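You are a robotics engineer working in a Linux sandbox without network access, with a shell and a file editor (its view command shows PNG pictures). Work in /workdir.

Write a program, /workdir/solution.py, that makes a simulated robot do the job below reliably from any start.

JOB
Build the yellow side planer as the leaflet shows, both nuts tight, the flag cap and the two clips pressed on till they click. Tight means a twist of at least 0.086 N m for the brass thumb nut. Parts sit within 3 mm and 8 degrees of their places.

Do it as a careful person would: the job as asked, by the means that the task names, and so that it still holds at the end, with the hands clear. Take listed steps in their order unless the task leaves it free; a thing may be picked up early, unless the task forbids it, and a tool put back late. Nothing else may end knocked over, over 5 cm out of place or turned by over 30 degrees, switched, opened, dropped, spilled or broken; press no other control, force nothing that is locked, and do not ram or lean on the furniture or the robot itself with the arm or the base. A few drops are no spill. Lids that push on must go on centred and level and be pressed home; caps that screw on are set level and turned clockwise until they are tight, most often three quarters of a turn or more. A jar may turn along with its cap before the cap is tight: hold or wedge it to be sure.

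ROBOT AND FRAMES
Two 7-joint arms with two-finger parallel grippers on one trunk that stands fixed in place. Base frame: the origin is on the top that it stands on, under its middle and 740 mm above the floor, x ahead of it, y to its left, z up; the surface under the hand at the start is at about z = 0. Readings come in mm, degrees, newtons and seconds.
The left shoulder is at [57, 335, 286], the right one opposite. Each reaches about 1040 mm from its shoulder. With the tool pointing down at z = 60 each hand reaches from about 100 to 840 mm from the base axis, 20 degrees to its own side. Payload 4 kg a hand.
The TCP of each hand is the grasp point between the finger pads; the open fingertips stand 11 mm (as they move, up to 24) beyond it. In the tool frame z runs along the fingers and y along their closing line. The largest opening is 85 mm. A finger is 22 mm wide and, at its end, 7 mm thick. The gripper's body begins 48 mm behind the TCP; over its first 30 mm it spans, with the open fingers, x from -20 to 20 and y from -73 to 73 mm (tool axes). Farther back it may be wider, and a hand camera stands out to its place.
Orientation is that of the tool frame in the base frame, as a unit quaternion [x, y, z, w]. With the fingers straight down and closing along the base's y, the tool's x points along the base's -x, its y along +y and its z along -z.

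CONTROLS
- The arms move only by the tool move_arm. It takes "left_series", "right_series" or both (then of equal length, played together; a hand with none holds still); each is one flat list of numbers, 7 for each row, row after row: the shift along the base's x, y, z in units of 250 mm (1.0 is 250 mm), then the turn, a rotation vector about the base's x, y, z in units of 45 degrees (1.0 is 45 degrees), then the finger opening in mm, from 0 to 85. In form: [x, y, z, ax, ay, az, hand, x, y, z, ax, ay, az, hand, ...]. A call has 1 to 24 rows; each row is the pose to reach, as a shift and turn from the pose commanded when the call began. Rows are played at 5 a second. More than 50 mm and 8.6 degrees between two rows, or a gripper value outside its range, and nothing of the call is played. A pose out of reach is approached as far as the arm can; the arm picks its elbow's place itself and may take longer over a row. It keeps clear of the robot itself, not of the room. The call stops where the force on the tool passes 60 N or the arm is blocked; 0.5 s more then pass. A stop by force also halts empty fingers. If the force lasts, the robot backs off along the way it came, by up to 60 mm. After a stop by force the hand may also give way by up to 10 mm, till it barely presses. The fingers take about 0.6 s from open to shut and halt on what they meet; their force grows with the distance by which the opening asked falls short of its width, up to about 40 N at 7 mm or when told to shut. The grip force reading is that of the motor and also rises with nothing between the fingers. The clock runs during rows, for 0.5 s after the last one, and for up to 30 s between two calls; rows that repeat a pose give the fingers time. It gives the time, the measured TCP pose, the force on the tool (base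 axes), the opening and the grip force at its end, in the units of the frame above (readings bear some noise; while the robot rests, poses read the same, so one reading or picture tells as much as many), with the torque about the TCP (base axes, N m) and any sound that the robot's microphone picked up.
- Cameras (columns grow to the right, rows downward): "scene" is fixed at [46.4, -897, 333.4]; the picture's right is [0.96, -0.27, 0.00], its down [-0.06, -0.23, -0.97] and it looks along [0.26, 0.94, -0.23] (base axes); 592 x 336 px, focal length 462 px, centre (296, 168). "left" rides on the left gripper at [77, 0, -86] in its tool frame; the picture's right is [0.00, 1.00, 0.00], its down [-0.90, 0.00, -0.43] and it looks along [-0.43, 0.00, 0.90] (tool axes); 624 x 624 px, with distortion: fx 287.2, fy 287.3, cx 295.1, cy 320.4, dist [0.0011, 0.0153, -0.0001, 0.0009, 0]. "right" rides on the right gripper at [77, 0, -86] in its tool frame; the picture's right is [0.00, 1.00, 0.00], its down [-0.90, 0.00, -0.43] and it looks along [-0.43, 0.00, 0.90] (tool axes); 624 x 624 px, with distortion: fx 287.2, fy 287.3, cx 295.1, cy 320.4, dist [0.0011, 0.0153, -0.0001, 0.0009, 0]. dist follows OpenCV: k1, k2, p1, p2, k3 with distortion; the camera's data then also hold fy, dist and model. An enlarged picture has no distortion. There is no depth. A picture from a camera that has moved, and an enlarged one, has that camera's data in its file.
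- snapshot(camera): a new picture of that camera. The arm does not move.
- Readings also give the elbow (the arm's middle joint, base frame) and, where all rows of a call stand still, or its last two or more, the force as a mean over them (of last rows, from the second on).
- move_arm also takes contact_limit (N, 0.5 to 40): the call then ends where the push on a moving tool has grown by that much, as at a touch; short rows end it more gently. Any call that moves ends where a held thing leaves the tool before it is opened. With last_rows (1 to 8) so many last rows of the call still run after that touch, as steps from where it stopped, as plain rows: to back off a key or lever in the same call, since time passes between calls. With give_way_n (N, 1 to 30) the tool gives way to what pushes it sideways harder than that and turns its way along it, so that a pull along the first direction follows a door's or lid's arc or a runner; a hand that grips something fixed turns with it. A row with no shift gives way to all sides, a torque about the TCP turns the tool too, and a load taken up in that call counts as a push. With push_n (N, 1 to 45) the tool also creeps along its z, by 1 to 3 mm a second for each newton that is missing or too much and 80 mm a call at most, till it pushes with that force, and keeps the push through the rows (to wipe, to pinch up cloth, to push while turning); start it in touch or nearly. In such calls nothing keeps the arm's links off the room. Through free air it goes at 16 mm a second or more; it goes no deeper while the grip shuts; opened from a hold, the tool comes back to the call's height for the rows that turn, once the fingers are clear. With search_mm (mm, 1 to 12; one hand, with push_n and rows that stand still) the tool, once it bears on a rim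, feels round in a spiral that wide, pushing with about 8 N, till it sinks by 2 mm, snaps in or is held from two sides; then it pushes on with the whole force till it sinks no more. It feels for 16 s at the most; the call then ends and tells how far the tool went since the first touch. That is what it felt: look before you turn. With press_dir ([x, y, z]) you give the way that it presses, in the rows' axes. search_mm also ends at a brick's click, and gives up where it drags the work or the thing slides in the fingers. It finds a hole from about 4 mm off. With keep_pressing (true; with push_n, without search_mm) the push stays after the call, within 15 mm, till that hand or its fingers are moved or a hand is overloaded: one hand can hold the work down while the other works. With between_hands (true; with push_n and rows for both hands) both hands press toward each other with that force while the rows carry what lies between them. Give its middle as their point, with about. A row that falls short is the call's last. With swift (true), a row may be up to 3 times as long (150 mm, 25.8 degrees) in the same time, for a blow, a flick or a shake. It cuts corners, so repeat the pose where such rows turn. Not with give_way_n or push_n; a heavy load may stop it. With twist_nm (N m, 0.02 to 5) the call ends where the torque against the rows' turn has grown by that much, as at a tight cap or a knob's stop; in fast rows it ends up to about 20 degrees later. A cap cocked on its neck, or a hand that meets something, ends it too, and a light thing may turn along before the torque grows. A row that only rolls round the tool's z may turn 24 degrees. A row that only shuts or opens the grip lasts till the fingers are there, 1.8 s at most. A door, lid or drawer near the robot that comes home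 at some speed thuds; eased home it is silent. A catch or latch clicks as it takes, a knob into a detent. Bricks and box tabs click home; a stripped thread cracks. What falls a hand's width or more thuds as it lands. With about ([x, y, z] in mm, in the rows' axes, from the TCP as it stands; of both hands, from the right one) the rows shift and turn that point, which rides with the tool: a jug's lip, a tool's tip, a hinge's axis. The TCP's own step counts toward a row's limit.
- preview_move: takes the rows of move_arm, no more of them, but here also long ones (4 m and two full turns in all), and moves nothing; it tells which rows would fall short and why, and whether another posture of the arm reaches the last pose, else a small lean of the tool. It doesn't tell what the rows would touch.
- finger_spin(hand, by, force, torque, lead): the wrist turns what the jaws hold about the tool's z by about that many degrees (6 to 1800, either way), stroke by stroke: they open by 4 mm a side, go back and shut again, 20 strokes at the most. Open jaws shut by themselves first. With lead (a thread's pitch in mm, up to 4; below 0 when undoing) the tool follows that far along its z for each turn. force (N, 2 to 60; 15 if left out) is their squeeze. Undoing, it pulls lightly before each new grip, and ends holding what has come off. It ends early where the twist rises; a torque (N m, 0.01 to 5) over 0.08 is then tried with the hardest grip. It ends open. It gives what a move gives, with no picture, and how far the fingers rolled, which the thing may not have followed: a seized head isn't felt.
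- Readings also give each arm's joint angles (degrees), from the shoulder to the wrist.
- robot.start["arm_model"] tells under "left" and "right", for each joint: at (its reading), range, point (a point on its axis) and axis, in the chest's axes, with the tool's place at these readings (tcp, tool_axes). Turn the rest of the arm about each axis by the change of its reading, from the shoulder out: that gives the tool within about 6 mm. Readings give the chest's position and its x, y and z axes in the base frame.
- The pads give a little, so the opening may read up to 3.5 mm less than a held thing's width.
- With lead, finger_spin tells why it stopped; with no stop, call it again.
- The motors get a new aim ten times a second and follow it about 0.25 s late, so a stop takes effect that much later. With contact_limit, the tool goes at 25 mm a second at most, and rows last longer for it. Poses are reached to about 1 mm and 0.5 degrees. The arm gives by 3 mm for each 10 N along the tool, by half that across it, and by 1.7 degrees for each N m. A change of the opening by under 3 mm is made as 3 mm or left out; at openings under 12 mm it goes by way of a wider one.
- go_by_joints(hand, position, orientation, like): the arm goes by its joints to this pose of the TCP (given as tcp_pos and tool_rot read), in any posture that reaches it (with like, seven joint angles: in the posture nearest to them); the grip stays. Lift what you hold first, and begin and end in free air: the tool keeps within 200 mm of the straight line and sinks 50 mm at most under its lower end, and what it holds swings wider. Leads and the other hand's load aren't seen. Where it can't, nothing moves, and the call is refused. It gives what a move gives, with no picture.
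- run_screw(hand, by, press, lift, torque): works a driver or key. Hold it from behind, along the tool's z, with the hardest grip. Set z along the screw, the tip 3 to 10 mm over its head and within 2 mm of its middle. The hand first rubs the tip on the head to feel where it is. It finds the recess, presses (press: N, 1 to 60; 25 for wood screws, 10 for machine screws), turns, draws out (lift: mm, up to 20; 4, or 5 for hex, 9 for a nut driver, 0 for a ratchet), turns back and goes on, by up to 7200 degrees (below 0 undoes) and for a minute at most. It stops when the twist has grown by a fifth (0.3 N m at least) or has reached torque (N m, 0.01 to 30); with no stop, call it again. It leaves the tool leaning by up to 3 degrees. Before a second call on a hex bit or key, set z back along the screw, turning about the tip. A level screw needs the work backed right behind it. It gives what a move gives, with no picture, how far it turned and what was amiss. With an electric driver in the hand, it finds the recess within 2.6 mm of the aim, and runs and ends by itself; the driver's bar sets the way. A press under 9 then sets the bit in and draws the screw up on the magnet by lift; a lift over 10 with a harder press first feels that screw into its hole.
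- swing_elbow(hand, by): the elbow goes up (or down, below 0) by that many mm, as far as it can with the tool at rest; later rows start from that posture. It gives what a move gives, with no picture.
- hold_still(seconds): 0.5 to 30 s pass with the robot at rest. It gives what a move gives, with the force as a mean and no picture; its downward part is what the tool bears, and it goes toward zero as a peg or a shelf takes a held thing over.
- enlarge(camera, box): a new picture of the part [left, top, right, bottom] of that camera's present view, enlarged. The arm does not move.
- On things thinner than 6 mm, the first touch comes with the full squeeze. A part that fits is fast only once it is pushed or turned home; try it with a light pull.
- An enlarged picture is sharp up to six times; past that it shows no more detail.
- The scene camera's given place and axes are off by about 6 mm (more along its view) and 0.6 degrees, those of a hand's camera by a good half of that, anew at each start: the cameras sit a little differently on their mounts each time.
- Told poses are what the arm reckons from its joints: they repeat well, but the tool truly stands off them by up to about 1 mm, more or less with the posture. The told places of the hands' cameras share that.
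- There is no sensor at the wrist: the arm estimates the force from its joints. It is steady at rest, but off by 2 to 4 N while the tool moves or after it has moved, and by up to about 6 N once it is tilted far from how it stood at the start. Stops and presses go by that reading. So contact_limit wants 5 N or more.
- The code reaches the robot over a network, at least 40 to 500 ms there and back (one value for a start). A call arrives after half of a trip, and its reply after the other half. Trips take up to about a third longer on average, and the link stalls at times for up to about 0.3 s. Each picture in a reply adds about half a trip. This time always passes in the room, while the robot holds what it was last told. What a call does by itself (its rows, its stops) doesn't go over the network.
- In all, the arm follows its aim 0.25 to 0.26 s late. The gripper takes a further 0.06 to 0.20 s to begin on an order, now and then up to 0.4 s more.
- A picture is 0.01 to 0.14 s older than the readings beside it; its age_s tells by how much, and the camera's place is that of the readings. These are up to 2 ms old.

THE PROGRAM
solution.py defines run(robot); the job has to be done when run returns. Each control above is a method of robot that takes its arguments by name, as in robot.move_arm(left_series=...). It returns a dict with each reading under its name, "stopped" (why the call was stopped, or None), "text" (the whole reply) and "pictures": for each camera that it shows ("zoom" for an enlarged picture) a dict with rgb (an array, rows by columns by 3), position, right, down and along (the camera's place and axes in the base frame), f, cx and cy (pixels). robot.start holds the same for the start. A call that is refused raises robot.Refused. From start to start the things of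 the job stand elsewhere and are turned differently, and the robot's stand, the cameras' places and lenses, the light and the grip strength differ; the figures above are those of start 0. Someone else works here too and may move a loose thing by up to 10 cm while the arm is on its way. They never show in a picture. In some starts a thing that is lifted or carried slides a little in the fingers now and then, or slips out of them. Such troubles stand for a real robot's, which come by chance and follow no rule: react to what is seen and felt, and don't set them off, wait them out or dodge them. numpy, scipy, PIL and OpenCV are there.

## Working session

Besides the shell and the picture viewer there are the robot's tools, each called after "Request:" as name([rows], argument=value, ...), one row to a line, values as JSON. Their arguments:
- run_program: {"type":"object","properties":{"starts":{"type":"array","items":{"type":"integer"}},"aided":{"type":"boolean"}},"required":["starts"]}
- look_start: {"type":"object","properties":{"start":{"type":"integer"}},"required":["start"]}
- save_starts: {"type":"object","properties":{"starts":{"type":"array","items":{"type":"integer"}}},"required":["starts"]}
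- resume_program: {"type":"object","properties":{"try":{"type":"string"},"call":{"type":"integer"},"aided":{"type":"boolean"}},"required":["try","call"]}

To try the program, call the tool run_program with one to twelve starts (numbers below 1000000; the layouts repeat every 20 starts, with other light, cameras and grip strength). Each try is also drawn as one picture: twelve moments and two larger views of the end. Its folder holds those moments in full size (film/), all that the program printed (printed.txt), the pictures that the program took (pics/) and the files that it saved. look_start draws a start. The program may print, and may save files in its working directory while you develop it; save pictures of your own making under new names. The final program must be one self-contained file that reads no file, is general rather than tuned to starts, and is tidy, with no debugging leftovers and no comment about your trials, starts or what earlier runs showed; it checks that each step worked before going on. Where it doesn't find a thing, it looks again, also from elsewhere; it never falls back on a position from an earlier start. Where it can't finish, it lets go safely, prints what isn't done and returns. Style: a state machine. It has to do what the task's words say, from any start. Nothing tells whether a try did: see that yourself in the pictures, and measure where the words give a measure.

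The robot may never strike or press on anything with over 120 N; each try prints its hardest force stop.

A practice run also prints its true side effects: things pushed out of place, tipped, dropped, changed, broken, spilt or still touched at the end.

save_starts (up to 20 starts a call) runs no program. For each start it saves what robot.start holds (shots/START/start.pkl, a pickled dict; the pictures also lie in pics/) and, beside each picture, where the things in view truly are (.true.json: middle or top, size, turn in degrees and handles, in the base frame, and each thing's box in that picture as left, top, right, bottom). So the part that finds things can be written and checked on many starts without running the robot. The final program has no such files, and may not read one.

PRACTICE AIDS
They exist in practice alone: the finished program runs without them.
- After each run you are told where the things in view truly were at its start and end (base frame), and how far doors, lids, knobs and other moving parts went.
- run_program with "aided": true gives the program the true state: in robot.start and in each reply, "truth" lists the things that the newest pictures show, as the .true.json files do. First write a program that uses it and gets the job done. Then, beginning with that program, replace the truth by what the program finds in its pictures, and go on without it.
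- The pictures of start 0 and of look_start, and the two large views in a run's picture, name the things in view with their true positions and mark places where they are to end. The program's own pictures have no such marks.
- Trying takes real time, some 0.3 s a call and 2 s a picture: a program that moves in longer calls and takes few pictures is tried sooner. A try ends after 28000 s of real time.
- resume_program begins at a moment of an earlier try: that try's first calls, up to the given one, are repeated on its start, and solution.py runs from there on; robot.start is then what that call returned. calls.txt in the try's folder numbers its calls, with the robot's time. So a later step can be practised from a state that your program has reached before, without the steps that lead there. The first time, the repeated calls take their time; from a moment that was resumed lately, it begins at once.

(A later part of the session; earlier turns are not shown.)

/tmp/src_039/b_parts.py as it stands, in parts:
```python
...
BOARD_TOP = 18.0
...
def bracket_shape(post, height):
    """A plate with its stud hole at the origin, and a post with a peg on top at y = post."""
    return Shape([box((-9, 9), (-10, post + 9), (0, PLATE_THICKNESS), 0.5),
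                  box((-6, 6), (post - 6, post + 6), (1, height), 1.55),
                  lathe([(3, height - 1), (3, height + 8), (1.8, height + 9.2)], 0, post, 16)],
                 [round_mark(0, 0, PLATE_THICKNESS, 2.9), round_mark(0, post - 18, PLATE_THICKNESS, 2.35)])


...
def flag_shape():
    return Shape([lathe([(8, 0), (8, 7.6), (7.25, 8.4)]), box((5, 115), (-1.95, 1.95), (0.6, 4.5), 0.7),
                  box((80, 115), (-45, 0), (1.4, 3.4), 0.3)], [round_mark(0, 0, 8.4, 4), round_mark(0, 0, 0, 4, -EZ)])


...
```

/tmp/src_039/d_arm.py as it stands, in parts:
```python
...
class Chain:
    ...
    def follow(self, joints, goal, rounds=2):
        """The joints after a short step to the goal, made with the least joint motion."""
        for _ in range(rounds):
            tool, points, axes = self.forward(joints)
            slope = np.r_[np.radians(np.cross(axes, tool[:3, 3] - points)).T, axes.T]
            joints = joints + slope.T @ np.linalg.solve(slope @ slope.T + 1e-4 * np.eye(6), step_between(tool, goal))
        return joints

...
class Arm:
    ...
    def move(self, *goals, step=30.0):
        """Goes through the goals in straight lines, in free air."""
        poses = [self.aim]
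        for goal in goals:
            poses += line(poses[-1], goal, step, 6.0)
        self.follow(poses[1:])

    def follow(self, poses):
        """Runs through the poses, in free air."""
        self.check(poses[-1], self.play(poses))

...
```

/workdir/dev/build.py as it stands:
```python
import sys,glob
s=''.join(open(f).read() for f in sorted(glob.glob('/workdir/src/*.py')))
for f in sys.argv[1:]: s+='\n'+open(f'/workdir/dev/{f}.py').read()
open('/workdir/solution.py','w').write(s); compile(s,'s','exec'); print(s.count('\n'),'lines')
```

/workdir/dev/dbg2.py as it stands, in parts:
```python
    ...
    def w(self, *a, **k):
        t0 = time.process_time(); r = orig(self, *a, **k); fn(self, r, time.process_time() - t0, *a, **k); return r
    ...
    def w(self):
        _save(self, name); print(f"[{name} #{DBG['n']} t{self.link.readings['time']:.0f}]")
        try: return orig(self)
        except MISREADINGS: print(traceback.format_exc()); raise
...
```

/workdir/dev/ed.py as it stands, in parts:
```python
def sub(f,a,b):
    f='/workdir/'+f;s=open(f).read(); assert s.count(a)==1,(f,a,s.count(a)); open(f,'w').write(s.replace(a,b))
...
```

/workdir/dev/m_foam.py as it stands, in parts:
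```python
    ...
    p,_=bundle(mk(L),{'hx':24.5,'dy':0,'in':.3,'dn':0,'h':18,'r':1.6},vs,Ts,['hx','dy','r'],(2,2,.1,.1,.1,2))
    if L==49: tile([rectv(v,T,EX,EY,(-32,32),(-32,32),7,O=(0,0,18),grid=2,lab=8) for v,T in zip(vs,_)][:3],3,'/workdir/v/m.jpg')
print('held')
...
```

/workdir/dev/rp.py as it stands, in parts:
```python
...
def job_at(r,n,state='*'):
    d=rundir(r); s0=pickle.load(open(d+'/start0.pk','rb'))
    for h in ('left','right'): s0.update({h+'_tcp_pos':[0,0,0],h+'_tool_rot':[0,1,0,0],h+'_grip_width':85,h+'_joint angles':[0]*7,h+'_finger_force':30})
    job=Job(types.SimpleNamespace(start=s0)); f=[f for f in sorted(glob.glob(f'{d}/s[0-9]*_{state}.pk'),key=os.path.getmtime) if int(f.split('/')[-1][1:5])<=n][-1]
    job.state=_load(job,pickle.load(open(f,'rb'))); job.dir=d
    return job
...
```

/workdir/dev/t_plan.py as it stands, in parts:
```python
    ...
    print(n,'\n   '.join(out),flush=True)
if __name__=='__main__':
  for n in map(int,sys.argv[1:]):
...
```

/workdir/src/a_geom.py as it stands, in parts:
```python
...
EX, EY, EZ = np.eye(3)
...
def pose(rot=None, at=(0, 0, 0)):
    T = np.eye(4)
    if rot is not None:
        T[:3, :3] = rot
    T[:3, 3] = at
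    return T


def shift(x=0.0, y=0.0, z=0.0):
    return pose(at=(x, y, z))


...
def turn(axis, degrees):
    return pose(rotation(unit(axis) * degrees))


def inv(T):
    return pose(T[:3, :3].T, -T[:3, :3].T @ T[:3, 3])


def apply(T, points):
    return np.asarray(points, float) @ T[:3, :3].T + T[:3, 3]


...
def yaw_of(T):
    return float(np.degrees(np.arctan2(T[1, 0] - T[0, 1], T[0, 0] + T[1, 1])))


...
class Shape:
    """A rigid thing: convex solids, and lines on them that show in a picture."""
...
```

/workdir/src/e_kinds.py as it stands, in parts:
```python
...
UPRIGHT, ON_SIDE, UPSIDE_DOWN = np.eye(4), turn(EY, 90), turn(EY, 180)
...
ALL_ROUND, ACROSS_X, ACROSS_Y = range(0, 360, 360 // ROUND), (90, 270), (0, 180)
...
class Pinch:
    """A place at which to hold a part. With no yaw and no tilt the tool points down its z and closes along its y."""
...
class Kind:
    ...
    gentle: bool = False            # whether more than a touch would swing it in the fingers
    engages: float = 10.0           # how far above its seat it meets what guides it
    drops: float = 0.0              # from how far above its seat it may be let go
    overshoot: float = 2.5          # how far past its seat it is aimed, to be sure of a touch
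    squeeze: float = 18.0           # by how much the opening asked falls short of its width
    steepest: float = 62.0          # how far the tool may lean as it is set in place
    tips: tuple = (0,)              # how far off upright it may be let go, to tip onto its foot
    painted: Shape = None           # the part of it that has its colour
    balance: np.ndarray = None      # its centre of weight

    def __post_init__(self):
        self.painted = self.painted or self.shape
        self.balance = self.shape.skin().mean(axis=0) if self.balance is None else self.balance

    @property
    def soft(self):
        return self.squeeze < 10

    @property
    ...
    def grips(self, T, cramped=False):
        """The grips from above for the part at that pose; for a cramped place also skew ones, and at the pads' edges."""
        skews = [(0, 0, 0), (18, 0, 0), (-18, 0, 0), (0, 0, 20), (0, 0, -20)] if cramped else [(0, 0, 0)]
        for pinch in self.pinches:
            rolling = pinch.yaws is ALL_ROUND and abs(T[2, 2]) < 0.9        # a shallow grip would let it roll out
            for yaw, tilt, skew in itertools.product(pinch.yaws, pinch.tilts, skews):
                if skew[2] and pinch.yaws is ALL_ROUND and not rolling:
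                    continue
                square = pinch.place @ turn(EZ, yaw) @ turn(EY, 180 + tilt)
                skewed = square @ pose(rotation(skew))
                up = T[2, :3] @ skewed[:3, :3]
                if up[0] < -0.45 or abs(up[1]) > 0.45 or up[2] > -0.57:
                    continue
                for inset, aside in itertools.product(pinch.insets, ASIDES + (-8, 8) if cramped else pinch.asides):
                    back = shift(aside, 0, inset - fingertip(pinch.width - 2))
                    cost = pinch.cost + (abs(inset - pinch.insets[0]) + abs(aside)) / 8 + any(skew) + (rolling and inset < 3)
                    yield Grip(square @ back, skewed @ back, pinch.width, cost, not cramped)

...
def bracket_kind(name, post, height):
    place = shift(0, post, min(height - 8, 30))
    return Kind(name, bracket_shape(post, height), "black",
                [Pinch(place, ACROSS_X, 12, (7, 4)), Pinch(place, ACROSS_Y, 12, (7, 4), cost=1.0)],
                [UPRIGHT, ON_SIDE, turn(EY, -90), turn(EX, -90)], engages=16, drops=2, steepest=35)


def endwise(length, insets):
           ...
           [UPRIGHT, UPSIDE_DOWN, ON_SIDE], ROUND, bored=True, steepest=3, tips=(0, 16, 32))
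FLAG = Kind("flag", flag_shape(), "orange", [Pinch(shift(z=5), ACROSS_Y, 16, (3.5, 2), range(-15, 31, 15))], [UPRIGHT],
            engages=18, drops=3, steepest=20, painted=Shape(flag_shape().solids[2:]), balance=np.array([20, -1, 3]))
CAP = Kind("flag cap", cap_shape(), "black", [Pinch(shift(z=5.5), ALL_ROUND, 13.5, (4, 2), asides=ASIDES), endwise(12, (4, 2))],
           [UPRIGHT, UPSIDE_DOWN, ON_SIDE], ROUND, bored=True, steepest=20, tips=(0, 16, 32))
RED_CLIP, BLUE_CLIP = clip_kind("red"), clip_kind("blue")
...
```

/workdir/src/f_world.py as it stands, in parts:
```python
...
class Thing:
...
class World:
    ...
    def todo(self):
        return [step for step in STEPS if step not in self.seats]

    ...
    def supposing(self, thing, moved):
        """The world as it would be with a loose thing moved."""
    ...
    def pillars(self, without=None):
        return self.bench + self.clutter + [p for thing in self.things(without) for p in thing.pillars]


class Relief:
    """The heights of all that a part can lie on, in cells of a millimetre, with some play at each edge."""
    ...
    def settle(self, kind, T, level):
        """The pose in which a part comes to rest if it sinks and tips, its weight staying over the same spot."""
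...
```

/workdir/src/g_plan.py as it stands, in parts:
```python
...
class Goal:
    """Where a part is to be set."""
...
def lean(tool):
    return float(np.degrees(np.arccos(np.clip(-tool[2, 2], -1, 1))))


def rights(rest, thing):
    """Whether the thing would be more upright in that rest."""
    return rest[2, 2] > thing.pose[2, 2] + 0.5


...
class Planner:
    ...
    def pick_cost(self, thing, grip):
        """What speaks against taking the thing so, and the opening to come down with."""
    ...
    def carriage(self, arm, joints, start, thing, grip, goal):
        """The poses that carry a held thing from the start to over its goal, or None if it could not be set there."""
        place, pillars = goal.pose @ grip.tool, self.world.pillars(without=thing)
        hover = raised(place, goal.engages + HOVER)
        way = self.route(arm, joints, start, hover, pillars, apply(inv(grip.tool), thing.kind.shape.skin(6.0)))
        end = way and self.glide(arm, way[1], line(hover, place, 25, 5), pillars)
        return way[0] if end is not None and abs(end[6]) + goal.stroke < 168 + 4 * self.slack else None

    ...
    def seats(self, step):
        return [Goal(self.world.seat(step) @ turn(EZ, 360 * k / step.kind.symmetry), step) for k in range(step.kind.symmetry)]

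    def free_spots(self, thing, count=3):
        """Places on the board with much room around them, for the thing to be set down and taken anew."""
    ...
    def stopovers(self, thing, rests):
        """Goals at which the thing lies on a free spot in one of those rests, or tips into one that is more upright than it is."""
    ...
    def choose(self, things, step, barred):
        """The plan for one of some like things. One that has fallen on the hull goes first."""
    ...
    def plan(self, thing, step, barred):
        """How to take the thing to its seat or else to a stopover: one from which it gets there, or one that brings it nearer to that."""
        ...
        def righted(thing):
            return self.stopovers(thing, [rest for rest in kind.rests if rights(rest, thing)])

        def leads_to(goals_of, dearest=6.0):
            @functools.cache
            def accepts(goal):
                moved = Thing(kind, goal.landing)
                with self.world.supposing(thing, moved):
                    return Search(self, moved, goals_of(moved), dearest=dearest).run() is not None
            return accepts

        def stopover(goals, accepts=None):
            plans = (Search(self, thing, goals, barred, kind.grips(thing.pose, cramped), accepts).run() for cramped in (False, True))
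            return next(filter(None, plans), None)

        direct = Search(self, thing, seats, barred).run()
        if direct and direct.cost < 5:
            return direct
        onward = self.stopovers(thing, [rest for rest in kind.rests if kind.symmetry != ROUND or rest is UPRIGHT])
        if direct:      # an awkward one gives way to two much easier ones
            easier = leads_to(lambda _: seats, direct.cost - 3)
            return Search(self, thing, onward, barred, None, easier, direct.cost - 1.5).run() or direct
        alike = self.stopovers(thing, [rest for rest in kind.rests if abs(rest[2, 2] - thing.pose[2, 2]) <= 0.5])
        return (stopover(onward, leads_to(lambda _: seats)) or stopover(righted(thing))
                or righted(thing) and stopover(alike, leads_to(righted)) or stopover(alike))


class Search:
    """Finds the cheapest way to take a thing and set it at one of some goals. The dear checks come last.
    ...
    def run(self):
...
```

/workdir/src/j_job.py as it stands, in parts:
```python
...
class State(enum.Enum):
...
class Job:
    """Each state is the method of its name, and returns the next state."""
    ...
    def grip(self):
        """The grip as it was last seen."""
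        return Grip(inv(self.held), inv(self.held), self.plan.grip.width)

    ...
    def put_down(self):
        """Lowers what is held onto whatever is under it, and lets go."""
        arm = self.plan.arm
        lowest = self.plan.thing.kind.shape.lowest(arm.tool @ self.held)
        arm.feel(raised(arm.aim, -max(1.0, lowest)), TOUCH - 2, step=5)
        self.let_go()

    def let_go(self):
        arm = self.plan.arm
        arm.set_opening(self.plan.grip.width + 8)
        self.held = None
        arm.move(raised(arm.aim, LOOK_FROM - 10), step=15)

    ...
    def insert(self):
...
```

```bash
cd /workdir; grep -n "def flag_shape" -A12 src/b_parts.py; grep -n "def bracket_shape" -A8 src/b_parts.py; cat > dev/t_drop2.py <<'EOF'
from rp import *
np.set_printoptions(precision=1,suppress=True)
def load(f):
    r,n,T=pickle.load(open(f,'rb')); job=job_at(r,n,'CHOOSE'); w=job.world; step=w.todo[0]; job.inspections[step]=9
    t=[t for t in w.loose if t.kind is step.kind][0]; th=Thing(t.kind,T); w.loose[w.loose.index(t)]=th
    return job,th
def plot(job,name,extra=()):
    img=np.full((900,1400,3),255,np.uint8); S=1.3
    px=lambda p:np.int32(np.c_[700-p[:,1]*S,850-p[:,0]*S])
    for p in job.world.pillars():
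        cv2.polylines(img,[cv2.convexHull(px(p.corners))],True,(0,0,0),1)
    for pts in extra: cv2.polylines(img,[cv2.convexHull(px(pts))],True,(0,0,255),1)
    cv2.imwrite(name,img)
if __name__=='__main__':
  for f in sys.argv[1:]:
    job,th=load(f); w=job.world
    print(f,th.kind.name,th.pose[:3,3],'yaw',round(yaw_of(th.pose)),'rel',apply(inv(w.board),th.pose[:3,3]))
    plot(job,'/workdir/v/'+f.split('/')[-1][:-3]+'.png',[th.skin])
    for hop in range(6):
        try: job.choose()
        except Setback as e: print('  DEAD'); break
        p=job.plan; print('  ','seat' if p.goal.step else 'rake' if p.grip.rakes else 'via',p.arm.name,round(p.cost,1),Thing(th.kind,p.goal.landing).middle,p.goal.landing[2,:3],round(yaw_of(p.goal.landing)))
        if p.goal.step: break
        job.rakes[w.todo[0]]+=p.grip.rakes; w.loose[w.loose.index(p.thing)]=Thing(th.kind,p.goal.landing)
EOF
python3 dev/t_drop2.py /tmp/drop_1_14.pk /tmp/drop_1_21.pk /tmp/drop_1_55.pk /tmp/drop_1_33.pk; python3 -c "
import cv2,numpy as np
ims=[cv2.imread(f'/workdir/v/drop_1_{k}.png')[150:700,600:1350] for k in (14,21,55,33)]
cv2.imwrite('/workdir/v/d.png',np.vstack([np.hstack(ims[:2]),np.hstack(ims[2:])]))"
```

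```text
81:def flag_shape():
82-    return Shape([lathe([(8, 0), (8, 7.6), (7.25, 8.4)]), box((5, 115), (-1.95, 1.95), (0.6, 4.5), 0.7),
83-                  box((80, 115), (-45, 0), (1.4, 3.4), 0.3)], [round_mark(0, 0, 8.4, 4), round_mark(0, 0, 0, 4, -EZ)])
84-
85-
86-def clip_shape():
87-    jaws = [(x * 6.35, y * half, z) for x in (-1, 1) for y in (-1, 1) for half, z in ((6.8, 11.5), (6.8, 24.2), (3.1, 41.2))]
88-    return Shape([lathe([(7.0, 0), (7.95, 0.9), (7.95, 11.2)]), Solid(jaws, 0.5)],
89-                 [np.c_[ring(0, 0, 0, 1.5, 10)[:, [2, 0, 1]] + (7.3 * s, 0, 20.9),
90-                        np.cross(EX, ring(0, 0, 0, 1, 10)[:, [2, 0, 1]]), np.tile(s * EX, (10, 1))] for s in (-1, 1)])
91-
92-
93-# ---------------------------------------------------------------- the hand (in the tool's frame)
52:def bracket_shape(post, height):
53-    """A plate with its stud hole at the origin, and a post with a peg on top at y = post."""
54-    return Shape([box((-9, 9), (-10, post + 9), (0, PLATE_THICKNESS), 0.5),
55-                  box((-6, 6), (post - 6, post + 6), (1, height), 1.55),
56-                  lathe([(3, height - 1), (3, height + 8), (1.8, height + 9.2)], 0, post, 16)],
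57-                 [round_mark(0, 0, PLATE_THICKNESS, 2.9), round_mark(0, post - 18, PLATE_THICKNESS, 2.35)])
58-
59-
60-def foam_shape(length):
/tmp/drop_1_14.pk flag [392.7 -93.7  18.1] yaw -105 rel [  62.4 -104.3    0.1]
  DEAD
/tmp/drop_1_21.pk flag [ 372.8 -196.    19.5] yaw -65 rel [  42.  -205.4    1.5]
  DEAD
/tmp/drop_1_55.pk flag [388.5 -64.3  18.5] yaw -81 rel [ 58.4 -73.8   0.5]
  DEAD
/tmp/drop_1_33.pk tail bracket [ 414.7 -406.1   27.6] yaw -138 rel [ 134.6 -315.4    9.6]
   via right 3.3 [384.5 149.3  27. ] [1. 0. 0.] -150
   via left 2.8 [384.5 149.3  27. ] [1. 0. 0.] -150
   via left 2.8 [384.5 149.3  27. ] [1. 0. 0.] -150
   via left 2.8 [384.5 149.3  27. ] [1. 0. 0.] -150
   via left 2.8 [384.5 149.3  27. ] [1. 0. 0.] -150
   via left 2.8 [384.5 149.3  27. ] [1. 0. 0.] -150
```

View /workdir/v/d.png

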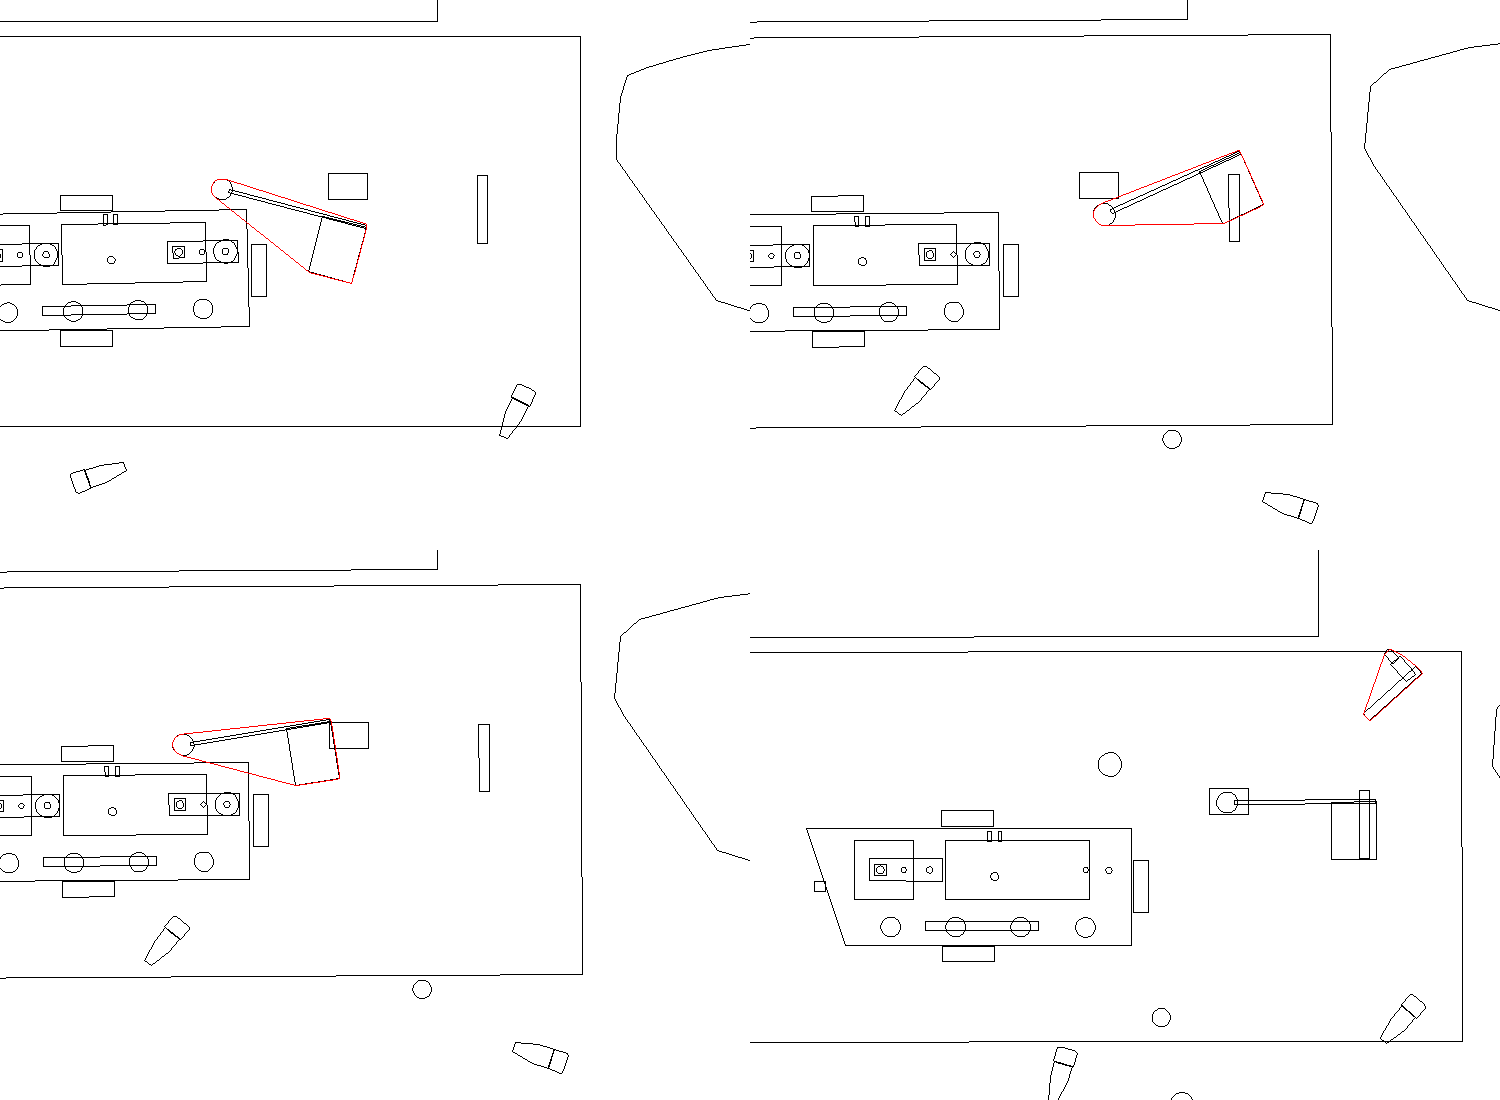

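```bash
cd /workdir; cat > dev/t_slips.py <<'EOF'
import glob,re,collections,sys
C=collections.Counter(); N=0; starts=0; ev=[]
for f in sorted(glob.glob('/workdir/runs/03[5-9]_*/log.txt')+glob.glob('/workdir/runs/040_*/log.txt')+glob.glob('/workdir/runs/04[5-9]_*/log.txt')+glob.glob('/workdir/runs/05*/log.txt')):
    L=open(f).read().split('\n'); kind=None; N+=1; s=0
    for i,l in enumerate(L):
        m=re.match(r'== ([a-z ]+)\[',l)
        if m: kind=m.group(1).strip()
        if re.match(r'[A-Z_]+: .*(left the tool|slipped out)',l):
            C[kind]+=1; s=1
            nxt=next((x for x in L[i:] if x.startswith('== ') and not x.startswith('== RAKE')),'')
            if kind in sys.argv[1:]: print(f.split('/')[-2],l[:6],nxt[:110])
    starts+=s
print(N,starts,C)
EOF
python3 dev/t_slips.py flag "tail brack" "tow arm" cover
```

```text
038_start147 CARRY: == cover[455.3 253.5  33.4] up[ 0. -0.  1.] l c0.5 lean 1/0 w10/22 g0.0   0s
038_start149 CARRY: == tow arm[443.2 -75.8  47.3] up[ 0. -0.  1.] r c0.0 lean 0/0 w12/24 g0.0   0s
038_start149 CARRY: == flag[ 374.5 -222.5   29.7] up[-0.  -0.1  1. ] r c0.7 lean 3/0 w16/28 g0.2   0s
039_start158 GRASP: == cover[454.9 204.9  33.4] up[ 0. -0.  1.] l c0.5 lean 0/0 w10/22 g0.0   0s
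040_start201 GRASP: == cover[457.6 253.4  33.3] up[-0. -0.  1.] l c0.5 lean 0/0 w10/22 g0.0   0s
040_start210 CARRY: == tail brack[ 320.6 -297.2   32.9] up[-0. -0.  1.] r c0.8 lean 10/10 w12/30 g0.0   0s
045_start215 GRASP: == flag[ 380.2 -241.9   29.7] up[-0.  0.  1.] r c0.7 lean 1/0 w16/28 g0.2   0s
045_start217 GRASP: == tow arm[382.8 -58.5  47.3] up[-0. -0.  1.] r c0.2 lean 0/0 w12/24 g0.0   0s
045_start217 CARRY: == tow arm[386.9 -61.6  47.3] up[-0. -0.  1.] r c0.2 lean 0/0 w12/24 g0.0   0s
045_start217 GRASP: == flag[ 328.9 -292.8   29.7] up[-0.  0.  1.] r c0.6 lean 1/0 w16/28 g0.2   0s
045_start220 CARRY: == tow arm[474.1 -10.2  47.3] up[ 0. -0.  1.] r c0.3 lean 0/0 w12/24 g0.0   0s
51 29 Counter({'slug': 19, 'long foam': 11, 'short foam': 7, 'red clip': 6, 'tow arm': 4, 'thumb nut': 4, 'cover': 3, 'flag': 3, 'blue clip': 1, 'tail brack': 1, 'flag cap': 1})
```

```bash
cd /workdir; cat > /tmp/t1.py <<'EOF'
import sys; sys.path.insert(0,'/workdir/dev')
from t_drop2 import *
job,th=load('/tmp/drop_1_33.pk'); w=job.world; P=job.planner; kind=th.kind
print(P.free_spots(th))
alike=P.stopovers(th,[ON_SIDE])
for g in alike:
    m=Thing(kind,g.landing)
    with w.supposing(th,m):
        goals=P.stopovers(m,[r for r in kind.rests if rights(r,m)])
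        p=Search(P,m,goals).run(); d=Search(P,m,P.seats(w.todo[0])).run()
        print(m.middle,round(yaw_of(g.landing@turn(EY,-90))),p and (p.arm.name,round(p.cost,1),round(lean(m.pose@p.grip.taking)),round(lean(p.goal.pose@p.grip.tool))),d and d.cost, len(list(kind.grips(m.pose))))
EOF
python3 /tmp/t1.py
```

```text
[array([384.5, 149.3,  21. ]), array([309.5, 119.2,  21. ]), array([354.4, 224.3,  21. ])]
[384.5 149.3  27. ] 0 None None 36
[384.5 149.3  27. ] 30 None None 36
[384.5 149.3  27. ] 60 None None 36
[384.5 149.3  27. ] 90 None None 36
[384.5 149.3  27. ] 120 None None 36
[384.5 149.3  27. ] 150 None None 36
[384.5 149.3  27. ] 180 None None 36
[384.5 149.3  27. ] -150 None None 36
[384.5 149.3  27. ] -120 None None 36
[384.5 149.3  27. ] -90 None None 36
[384.5 149.3  27. ] -60 None None 36
[384.5 149.3  27. ] -30 None None 36
[309.5 119.2  27. ] 0 None None 36
[309.5 119.2  27. ] 30 None None 36
[309.5 119.2  27. ] 60 None None 36
[309.5 119.2  27. ] 90 None None 36
[309.5 119.2  27. ] 120 None None 36
[309.5 119.2  27. ] 150 None None 36
[309.5 119.2  27. ] 180 None None 36
[309.5 119.2  27. ] -150 None None 36
[309.5 119.2  27. ] -120 None None 36
[309.5 119.2  27. ] -90 None None 36
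[309.5 119.2  27. ] -60 None None 36
[309.5 119.2  27. ] -30 None None 36
[354.4 224.3  27. ] 0 None None 36
[354.4 224.3  27. ] 30 None None 36
[354.4 224.3  27. ] 60 None None 36
[354.4 224.3  27. ] 90 None None 36
[354.4 224.3  27. ] 120 None None 36
[354.4 224.3  27. ] 150 None None 36
[354.4 224.3  27. ] 180 None None 36
[354.4 224.3  27. ] -150 None None 36
[354.4 224.3  27. ] -120 None None 36
[354.4 224.3  27. ] -90 None None 36
[354.4 224.3  27. ] -60 None None 36
[354.4 224.3  27. ] -30 None None 36
```

```bash
cd /workdir; cat > /tmp/t1.py <<'EOF'
import sys; sys.path.insert(0,'/workdir/dev')
from t_drop2 import *
job,th=load('/tmp/drop_1_33.pk'); w=job.world; kind=th.kind
for P in job.planners:
  for rest in kind.rests[1:]:
    g=P.stopovers(th,[rest])[0]
    m=Thing(kind,g.landing)
    with w.supposing(th,m):
        print('slack',P.slack,'up',m.pose[2,:3], 'settled',Relief(w,without=m).settle(kind,m.pose,BOARD_TOP)[2,:3])
        for gr in kind.grips(m.pose):
            T=m.pose@gr.taking; c=P.pick_cost(m,gr)[0]
            if c<np.inf and lean(gr.tool)<=60 : print('   pick lean',round(lean(T)),'upright lean',round(lean(gr.tool)),'cost',round(gr.cost,1),round(c,1))
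EOF
python3 /tmp/t1.py; grep -n "tail\|tow" /tmp/drop1.txt | grep -v "up\[-\?0.0, -\?0.0, 1"
```

```text
slack 0 up [-1.  0.  0.] settled [-1.   0.  -0.2]
slack 0 up [1. 0. 0.] settled [ 1.  -0.  -0.2]
slack 0 up [ 0. -1.  0.] settled [-0.  -1.  -0.2]
   pick lean 37 upright lean 53 cost 0.4 0.9
slack 1 up [-1.  0.  0.] settled [-1.   0.  -0.2]
   pick lean 37 upright lean 53 cost 1.4 1.3
slack 1 up [1. 0. 0.] settled [ 1.  -0.  -0.2]
   pick lean 37 upright lean 53 cost 1.4 1.3
slack 1 up [ 0. -1.  0.] settled [-0.  -1.  -0.2]
   pick lean 37 upright lean 53 cost 0.4 0.8
slack 1.7 up [-1.  0.  0.] settled [-1.   0.  -0.2]
   pick lean 37 upright lean 53 cost 1.4 1.2
slack 1.7 up [1. 0. 0.] settled [ 1.  -0.  -0.2]
   pick lean 37 upright lean 53 cost 1.4 1.2
slack 1.7 up [ 0. -1.  0.] settled [-0.  -1.  -0.2]
   pick lean 37 upright lean 53 cost 0.4 0.8
5:ok 040_start204:245 tow arm at [ 312. -188.   45.] up[0.0, -1.0, -0.07] rake via seat 16s
12:ok 039_start159:220 tow arm at [ 442. -165.   45.] up[0.0, -1.0, -0.07] via seat 7s
13:ok 039_start197:281 tail bracket at [ 457. -259.   27.] up[1.0, 0.0, 0.0] rake via seat 24s
20:ok 040_start203:210 tow arm at [ 424. -183.   45.] up[0.01, -1.0, -0.07] via seat 7s
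27:ok 040_start208:230 tow arm at [ 403. -162.   27.] up[1.0, 0.0, 0.0] rake via seat 18s
28:ok 039_start146:213 tail bracket at [ 421. -353.   25.] up[0.98, 0.0, -0.19] rake via via seat 19s
34:ok 039_start158:220 tow arm at [ 478. -248.   25.] up[-1.0, 0.0, -0.07] via via seat 10s
35:LOOP 039_start142:643 tail bracket at [ 437. -409.   25.] up[0.98, 0.0, -0.19] via via via via via via 89s
42:ok 039_start197:261 tow arm at [368. -57.  25.] up[-1.0, -0.0, -0.07] rake via seat 76s
43:ok 040_start207:291 tail bracket at [ 456. -250.   46.] up[0.0, -1.0, 0.0] via seat 11s
50:ok 040_start204:269 tail bracket at [ 326. -329.   43.] up[0.0, -0.98, -0.19] rake via via seat 68s
56:ok 040_start200:214 tow arm at [480.  18.  25.] up[1.0, 0.0, -0.07] via seat 23s
57:ok 039_start142:643 tail bracket at [ 438. -386.   27.] up[-1.0, 0.0, 0.0] rake via via seat 38s
```

```bash
cd /workdir; cp -r src /tmp/src_045; python3 - <<'EOF'
import sys; sys.path.insert(0,'dev')
from ed import *
sub('src/e_kinds.py','''    place = shift(0, post, min(height - 8, 30))
    return Kind(name, bracket_shape(post, height), "black",
                [Pinch(place, ACROSS_X, 12, (7, 4)), Pinch(place, ACROSS_Y, 12, (7, 4), cost=1.0)],
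                [UPRIGHT, ON_SIDE, turn(EY, -90), turn(EX, -90)], engages=16, drops=2, steepest=35)
''','''    place = shift(0, post, min(height - 8, 30))
    pinches = [Pinch(place, ACROSS_X, 12, (7, 4)), Pinch(place, ACROSS_Y, 12, (7, 4), cost=1.0),
               Pinch(shift(0, post, height - 4), ACROSS_Y, 12, (7, 4), cost=1.5)]
    return Kind(name, bracket_shape(post, height), "black", pinches, [UPRIGHT, ON_SIDE, turn(EY, -90), turn(EX, -90)],
                engages=16, drops=2, steepest=35)
''')
sub('src/e_kinds.py','''FLAG = Kind("flag", flag_shape(), "orange", [Pinch(shift(z=5), ACROSS_Y, 16, (3.5, 2), range(-15, 31, 15))], [UPRIGHT],
            engages=18,''','''FLAG = Kind("flag", flag_shape(), "orange",
            [Pinch(shift(z=5), ACROSS_Y, 16, (3.5, 2), range(-15, 31, 15)),
             *(Pinch(shift(x, 0, 3.5), ACROSS_Y, 4, (2,), (0,), cost=4 + x / 20) for x in (24, 44, 64))], [UPRIGHT],
            engages=18,''')
sub('src/g_plan.py','''        return (stopover(onward, leads_to(lambda _: seats)) or stopover(righted(thing))
                or righted(thing) and stopover(alike, leads_to(righted)) or stopover(alike))
''','''        cramped = all(np.linalg.norm(spot - thing.middle) > 30 for spot in self.free_spots(thing))
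        return (stopover(onward, leads_to(lambda _: seats)) or stopover(righted(thing))
                or righted(thing) and stopover(alike, leads_to(righted)) or cramped and stopover(alike) or None)
''')
EOF
cat dev/lib.py | head -12; grep -n "def fingertip" -A4 src/b_parts.py; grep -n "def hand_probes" -A22 src/b_parts.py; python3 /tmp/t1.py; python3 dev/t_drop2.py /tmp/drop_1_14.pk /tmp/drop_1_21.pk /tmp/drop_1_55.pk /tmp/drop_1_33.pk
```

```text
import pickle,sys,glob,os
from scipy.spatial import cKDTree
PIXEL_ORIGIN=0.0; EDGE_FLOOR=0.012; EDGE_DOUBT=4.0
for _f in sorted(glob.glob('/workdir/src/*.py')):
    exec(compile(open(_f).read(),_f,'exec'))
np.set_printoptions(precision=2,suppress=True,linewidth=200)
def told(p): 
    R=np.c_[p['right'],p['down'],p['along']]; U,_,V=np.linalg.svd(R); return pose(U@V,p['position'])
def load(f): return pickle.load(open(f if f.endswith('.pkl') else f+'.pkl','rb'))
def draw(view,items,s=1.5,gamma=.7):
    im=(255*(view.picture['rgb'][...,::-1]/255.)**gamma).astype(np.uint8); im=cv2.resize(im,None,fx=s,fy=s,interpolation=cv2.INTER_CUBIC)
    for sh,T in items:
95:def fingertip(opening):
96-    """How far the fingertips stand beyond the TCP."""
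97-    return float(np.sqrt(57.15 ** 2 - (opening / 2 - 5.2) ** 2) - 33.0)
98-
99-
128:def hand_probes(opening):
129-    """Points on the hand, and the room that each of them needs."""
130-    solids = hand_shape(opening).solids + CAMERA_HOUSINGS
131-    grades = [(2.5, 0.8)] * 2 + [(3.0, 1.0)] * 2 + [(5.0, 3.0)] * 7 + [(14.0, 8.0)] * 4
132-    skins = [solid.skin(spacing) for solid, (spacing, _) in zip(solids, grades)]
133-    return np.vstack(skins), np.concatenate([np.full(len(skin), room) for skin, (_, room) in zip(skins, grades)])
134-
135-
136-@functools.lru_cache(None)
137-def hand_outline(opening):
138-    """Few points on the hand, with all its corners among them."""
139-    solids = hand_shape(opening).solids + CAMERA_HOUSINGS
140-    return np.vstack([solid.corners for solid in solids] + [solid.skin(30.0) for solid in solids[4:]])
slack 0 up [-1.  0.  0.] settled [-1.   0.  -0.2]
   pick lean 37 upright lean 53 cost 1.9 0.9
slack 0 up [1. 0. 0.] settled [ 1.  -0.  -0.2]
   pick lean 37 upright lean 53 cost 1.9 0.9
slack 0 up [ 0. -1.  0.] settled [-0.  -1.  -0.2]
   pick lean 37 upright lean 53 cost 0.4 0.9
slack 1 up [-1.  0.  0.] settled [-1.   0.  -0.2]
   pick lean 37 upright lean 53 cost 1.4 1.3
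   pick lean 37 upright lean 53 cost 1.9 0.8
slack 1 up [1. 0. 0.] settled [ 1.  -0.  -0.2]
   pick lean 37 upright lean 53 cost 1.4 1.3
   pick lean 37 upright lean 53 cost 1.9 0.8
slack 1 up [ 0. -1.  0.] settled [-0.  -1.  -0.2]
   pick lean 37 upright lean 53 cost 0.4 0.8
slack 1.7 up [-1.  0.  0.] settled [-1.   0.  -0.2]
   pick lean 37 upright lean 53 cost 1.4 1.2
   pick lean 37 upright lean 53 cost 1.9 0.8
slack 1.7 up [1. 0. 0.] settled [ 1.  -0.  -0.2]
   pick lean 37 upright lean 53 cost 1.4 1.2
   pick lean 37 upright lean 53 cost 1.9 0.8
slack 1.7 up [ 0. -1.  0.] settled [-0.  -1.  -0.2]
   pick lean 37 upright lean 53 cost 0.4 0.8
/tmp/drop_1_14.pk flag [392.7 -93.7  18.1] yaw -105 rel [  62.4 -104.3    0.1]
   via right 9.5 [405.3 280.6  22.2] [0. 0. 1.] -150
   seat left 0.8 [392.3 -26.   48.8] [0. 0. 1.] 1
/tmp/drop_1_21.pk flag [ 372.8 -196.    19.5] yaw -65 rel [  42.  -205.4    1.5]
   seat right 9.1 [390.8 -27.5  48.8] [0. 0. 1.] 0
/tmp/drop_1_55.pk flag [388.5 -64.3  18.5] yaw -81 rel [ 58.4 -73.8   0.5]
   seat right 7.5 [390.8 -27.5  48.8] [0. 0. 1.] 0
/tmp/drop_1_33.pk tail bracket [ 414.7 -406.1   27.6] yaw -138 rel [ 134.6 -315.4    9.6]
   via right 3.3 [384.5 149.3  27. ] [1. 0. 0.] -150
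   via left 5.5 [384.5 149.3  32.9] [0. 0. 1.] 30
   seat left 0.2 [ 292.1 -181.8   59.5] [0. 0. 1.] 0
```

```bash
cd /workdir; python3 - <<'EOF'
import sys; sys.path.insert(0,'dev')
from ed import *
sub('src/e_kinds.py','''FLAG = Kind("flag", flag_shape(), "orange",
            [Pinch(shift(z=5), ACROSS_Y, 16, (3.5, 2), range(-15, 31, 15)),
             *(Pinch(shift(x, 0, 3.5), ACROSS_Y, 4, (2,), (0,), cost=4 + x / 20) for x in (24, 44, 64))], [UPRIGHT],
            engages=18, drops=3, steepest=20, painted=Shape(flag_shape().solids[2:]), balance=np.array([20, -1, 3]))
''','''FLAG = Kind("flag", flag_shape(), "orange", [Pinch(shift(z=5), ACROSS_Y, 16, (3.5, 2), range(-15, 31, 15))], [UPRIGHT],
            engages=18, drops=3, steepest=20, painted=Shape(flag_shape().solids[2:]), balance=np.array([20, -1, 3]),
            makeshifts=[Pinch(shift(x, 0, 3.5), ACROSS_Y, 4, (2,), (0,), cost=2 + x / 40) for x in (24, 44, 64)])
''')
sub('src/e_kinds.py','''    balance: np.ndarray = None      # its centre of weight
''','''    balance: np.ndarray = None      # its centre of weight
    makeshifts: list = ()           # pinches that only serve to get it out of a cramped place
''')
sub('src/e_kinds.py','''        for pinch in self.pinches:
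            rolling''','''        for pinch in itertools.chain(self.pinches, self.makeshifts if cramped else ()):
            rolling''')
EOF
python3 dev/t_drop2.py /tmp/drop_1_14.pk /tmp/drop_1_21.pk /tmp/drop_1_55.pk; grep -n "== flag\[" -A22 runs/040_start205/log.txt | cut -c1-150 | head -30; ls runs/040_start205/s03[78]*; grep -n "^ *38[0-9]" runs/040_start205/calls.txt | cut -c1-100
```

```text
/tmp/drop_1_14.pk flag [392.7 -93.7  18.1] yaw -105 rel [  62.4 -104.3    0.1]
   via right 6.4 [405.3 280.6  22.2] [0. 0. 1.] -150
   seat left 0.8 [392.3 -26.   48.8] [0. 0. 1.] 1
/tmp/drop_1_21.pk flag [ 372.8 -196.    19.5] yaw -65 rel [  42.  -205.4    1.5]
   via right 5.5 [403.1 279.6  22.2] [0. 0. 1.] -60
   seat left 0.5 [390.8 -27.5  48.8] [0. 0. 1.] 0
/tmp/drop_1_55.pk flag [388.5 -64.3  18.5] yaw -81 rel [ 58.4 -73.8   0.5]
   via right 3.9 [403.1 279.6  22.2] [0. 0. 1.] -90
   seat left 0.6 [390.8 -27.5  48.8] [0. 0. 1.] 0
506:== flag[ 375.7 -243.7   29.7] up[-0.  0.  1.] r c0.6 lean 1/0 w16/28 g0.2   0s
507-[APPROACH #374 t996]
508-  #375 t998 move_a3 l  p[344.2 -96.9 217.5] F[ 0.9 -0.6  0. ] M[-0.07, 0.21, 0.3] w26.4 g0.0  
509-  #376 t1002 go_by_ l  p[342.6 433.  525.2] F[0.  0.2 0.3] M[-0.01, 0.07, 0.04] w26.4 g0.1 dq[ 0.9  0.   1.2 -0.2 -0.2  0.1  0.4] 
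510-  #377 t1009 go_by_ r  p[ 393.2 -190.2  216.2] F[ 0.6 -0.8  0.3] M[0.27, 0.0, 0.05] w26.4 g0.0 dq[-0.4 -0.2 -0.6  0.1  0.2 -0.1  0.1] 
511-  #378 t1010 move_a5 r  p[ 393.8 -190.2  109.6] F[0.9 0.  0.8] M[0.33, 0.14, 0.01] w29.1 g0.1  
512-   confirm#379 flag[ 375.9 -243.8   29.4] up[-0.  0.  1.] s0.92 f0.78 v1.00 w2.15 d[ 0.1 -0.1 -0.1  0.2  0.   0.1]
513-[GRASP #379 t1010]
514-  #380 t1012 move_a1 r  p[ 393.7 -191.1   99.4] F[ 0.8 -0.2  0.3] M[0.37, 0.14, 0.04] w29.1 g0.1  
515-  #381 t1014 move_a9 r {'contact_limit': 10.0} p[ 393.7 -190.5   54.3] F[ 1.4 -1.3  0.8] M[0.26, 0.24, 0.06] w29.1 g0.0  
516-   feel#381 free d[-0.1 -0.  -0.  -0.2 -0.1 -0.2] F[ 1.4 -1.3  0.8]
517-  #382 t1016 move_a1 r  p[ 393.6 -190.6   54.2] F[ 1.5 -1.3  0.6] M[0.26, 0.26, 0.05] w16.1 g42.6  
518-  #383 t1017 move_a4 r  p[ 393.6 -190.4   79.1] F[ 0.9 -1.5  0.6] M[0.4, 0.07, -0.06] w16.1 g43.3  
519-[CARRY #383 t1017]
520-   inhand#384 d[-0.2  0.   0.1 -0.2 -0.1  0. ] s0.97 n331 w16.1 0.1s
521-  #385 t1022 move_a24 r  p[352.  -49.4 125.9] F[ 0.4 -2.1 -0.4] M[0.61, 0.07, -0.06] w16.1 g42.8  
522-  #386 t1024 move_a7 r  p[337.   -9.2 105.7] F[ 0.8 -1.1 -0.9] M[0.36, 0.01, 0.09] w16.1 g43.7  
523-[INSERT #386 t1024]
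524-   base#387 d[-0.2 -0.3 -1.3 -0.   0.1  0.3] s0.93/0.93 n291
525-   inhand#388 d[-0.1  0.  -0.1 -0.1 -0.1 -0.1] s0.97 n335 w16.1 0.1s
526-  #389 t1026 move_a3 r  p[337.1 -10.2  93.5] F[ 1.  -0.3  0.4] M[0.18, 0.17, -0.02] w16.1 g42.5  
527-  #390 t1029 move_a9 r {'contact_limit': 8.0} p[337.3 -10.2  72.6] F[ 0.2 -0.6  1.5] M[0.1, 0.14, -0.04] w16.1 g43.1  stopped in row 9 (right hand
528-   feel#390 hit d[-0.  -0.3  3.4 -0.   0.   0.2] F[ 0.2 -0.6  1.5]
runs/040_start205/s0370_RELEASE.pk
runs/040_start205/s0374_APPROACH.pk
runs/040_start205/s0374_CHOOSE.pk
runs/040_start205/s0379_GRASP.pk
runs/040_start205/s0383_CARRY.pk
runs/040_start205/s0386_INSERT.pk
380:380 1011.9 s move_arm
381:381 1014.3 s move_arm
382:382 1015.5 s move_arm
383:383 1016.8 s move_arm
384:384 1016.9 s enlarge
385:385 1022.5 s move_arm
386:386 1024.5 s move_arm
387:387 1024.6 s enlarge
388:388 1024.8 s enlarge
389:389 1026.1 s move_arm
```

```bash
cd /workdir; cp runs/040_start205/start0.pk /tmp/ 2>/dev/null; cat > dev/exp15.py <<'EOF'
# dev: lay the held flag down in cramped places, and let the job fetch it again
_TARGETS = [((388.5, -64.3), -81, 0), ((372.8, -196.0), -65, 0), ((392.7, -93.7), -105, 6), ((372.8, -196.0), -65, 6)]
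_carry15 = Job.carry
def _carry(self):
    if not (_TARGETS and self.plan.goal.step and self.plan.thing.kind is FLAG): return _carry15(self)
    global RAKES
    at, yaw, RAKES = _TARGETS.pop(0)
    arm, grip = self.plan.arm, self.grip
    goal = Goal(shift(*at, BOARD_TOP + 30) @ turn(EZ, yaw))
    way = self.router.carriage(arm, arm.joints, arm.aim, self.plan.thing, grip, goal)
    print('TEST: drop at', at, way is not None)
    if way is None:
        self.put_down(); self.plan.goal = goal; 
    else:
        arm.follow(way); arm.move(goal.pose @ grip.tool, step=8); self.let_go()
    self.barred = []; self.setbacks.clear()
    return State.SURVEY
Job.carry = _carry
_run13 = run
def run(robot):
    global RESUME
    RESUME = '/workdir/runs/040_start205/s0383_CARRY.pk'
    _run13(robot)
EOF
python3 dev/build.py debug dbg2 exp15
```

```text
2778 lines
```

Request:
resume_program(try="040_start205", call=384)

```text
start 205: the program ran to its end; ended at 3299 s after 653 calls; force stops 0; side effects: none; picture: runs/046_start205/film.png
truly, at the start (base frame, mm): ballast slug middle [384.0, 283.0, 27.0], turned 97.0 degrees; ballast slug middle [180.0, 300.0, 9.0], turned -161.0 degrees; ballast slug middle [355.0, 204.0, 27.0], turned -2.0 degrees; ballast slug middle [242.0, 319.0, 27.0], turned 128.0 degrees; short foam float middle [151.0, 186.0, 9.0], turned 10.0 degrees; long foam float middle [258.0, 198.0, 27.0], turned -179.0 degrees; planer cover middle [455.0, 255.0, 33.0], turned -90.0 degrees; tow arm middle [479.0, -161.0, 48.0], turned -73.0 degrees; tail bracket middle [494.0, -246.0, 34.0], turned -165.0 degrees; strike flag middle [377.0, -244.0, 31.0], turned -180.0 degrees; red release clip middle [237.0, -49.0, 25.0],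 turned -130.0 degrees; blue release clip middle [150.0, -337.0, 7.0], turned 162.0 degrees; brass thumb nut middle [448.0, -18.0, 25.0], turned 57.0 degrees; brass thumb nut middle [183.0, -94.0, 7.0], turned -51.0 degrees; flag cap middle [201.0, -247.0, 6.0], turned -35.0 degrees; planer hull middle [330.0, 10.0, 39.0], turned -90.0 degrees
truly, at the end (base frame, mm): ballast slug middle [298.0, -30.0, 31.0], turned 102.0 degrees; ballast slug middle [298.0, 70.0, 31.0], turned -164.0 degrees; ballast slug middle [299.0, -80.0, 31.0], turned -2.0 degrees; ballast slug middle [298.0, 20.0, 31.0], turned 135.0 degrees; short foam float middle [342.0, 76.0, 31.0], turned 90.0 degrees; long foam float middle [343.0, -27.0, 31.0], turned -90.0 degrees; planer cover middle [330.0, 11.0, 47.0], turned -89.0 degrees; tow arm middle [342.0, 59.0, 74.0], turned -88.0 degrees; tail bracket middle [343.0, -80.0, 60.0], turned -89.0 degrees; strike flag middle [361.0, -139.0, 23.0], turned 166.0 degrees; red release clip middle [237.0, -49.0, 25.0], turned -130.0 degrees; blue release clip middle [150.0, -337.0, 7.0], turned 162.0 degrees; brass thumb nut middle [342.0, 40.0, 57.0], turned 42.0 degrees; brass thumb nut middle [343.0, -98.0, 57.0], turned -72.0 degrees
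TEST: drop at (388.5, -64.3) True
APPROACH: the flag is not where it was seen
GRASP: the fingers did not shut on the flag
TEST: drop at (372.8, -196.0) True
APPROACH: the flag is not where it was seen
GRASP: the fingers did not shut on the flag
TEST: drop at (392.7, -93.7) True
== NO PLAN flag 4s
== RAKE None 0s
== NO PLAN flag 3s
== RAKE None 0s
== NO PLAN flag 3s
CHOOSE: the flag lies where no hand can take it
== NO PLAN flag 3s
== RAKE None 0s
GRASP: the fingers did not shut on the flag
== NO PLAN flag 3s
== RAKE None 0s
GRASP: the fingers did not shut on the flag
== NO PLAN flag 4s
== RAKE None 0s
== NO PLAN flag 3s
== RAKE None 0s
== NO PLAN flag 3s
CHOOSE: the flag lies where no hand can take it
== NO PLAN flag 4s
== RAKE None 0s
GRASP: the fingers did not shut on the flag
== NO PLAN flag 4s
== RAKE None 0s
== NO PLAN flag 3s
== RAKE None 0s
== NO PLAN flag 3s
CHOOSE: the flag lies where no hand can take it
== NO PLAN flag 3s
== RAKE None 0s
GRASP: the fingers did not shut on the flag
== NO PLAN flag 3s
== RAKE None 0s
GRASP: the fingers did not shut on the flag
Not done: flag, flag cap, red clip, blue clip
calls 1036 pics 244 real 2589s cpu 149s
```

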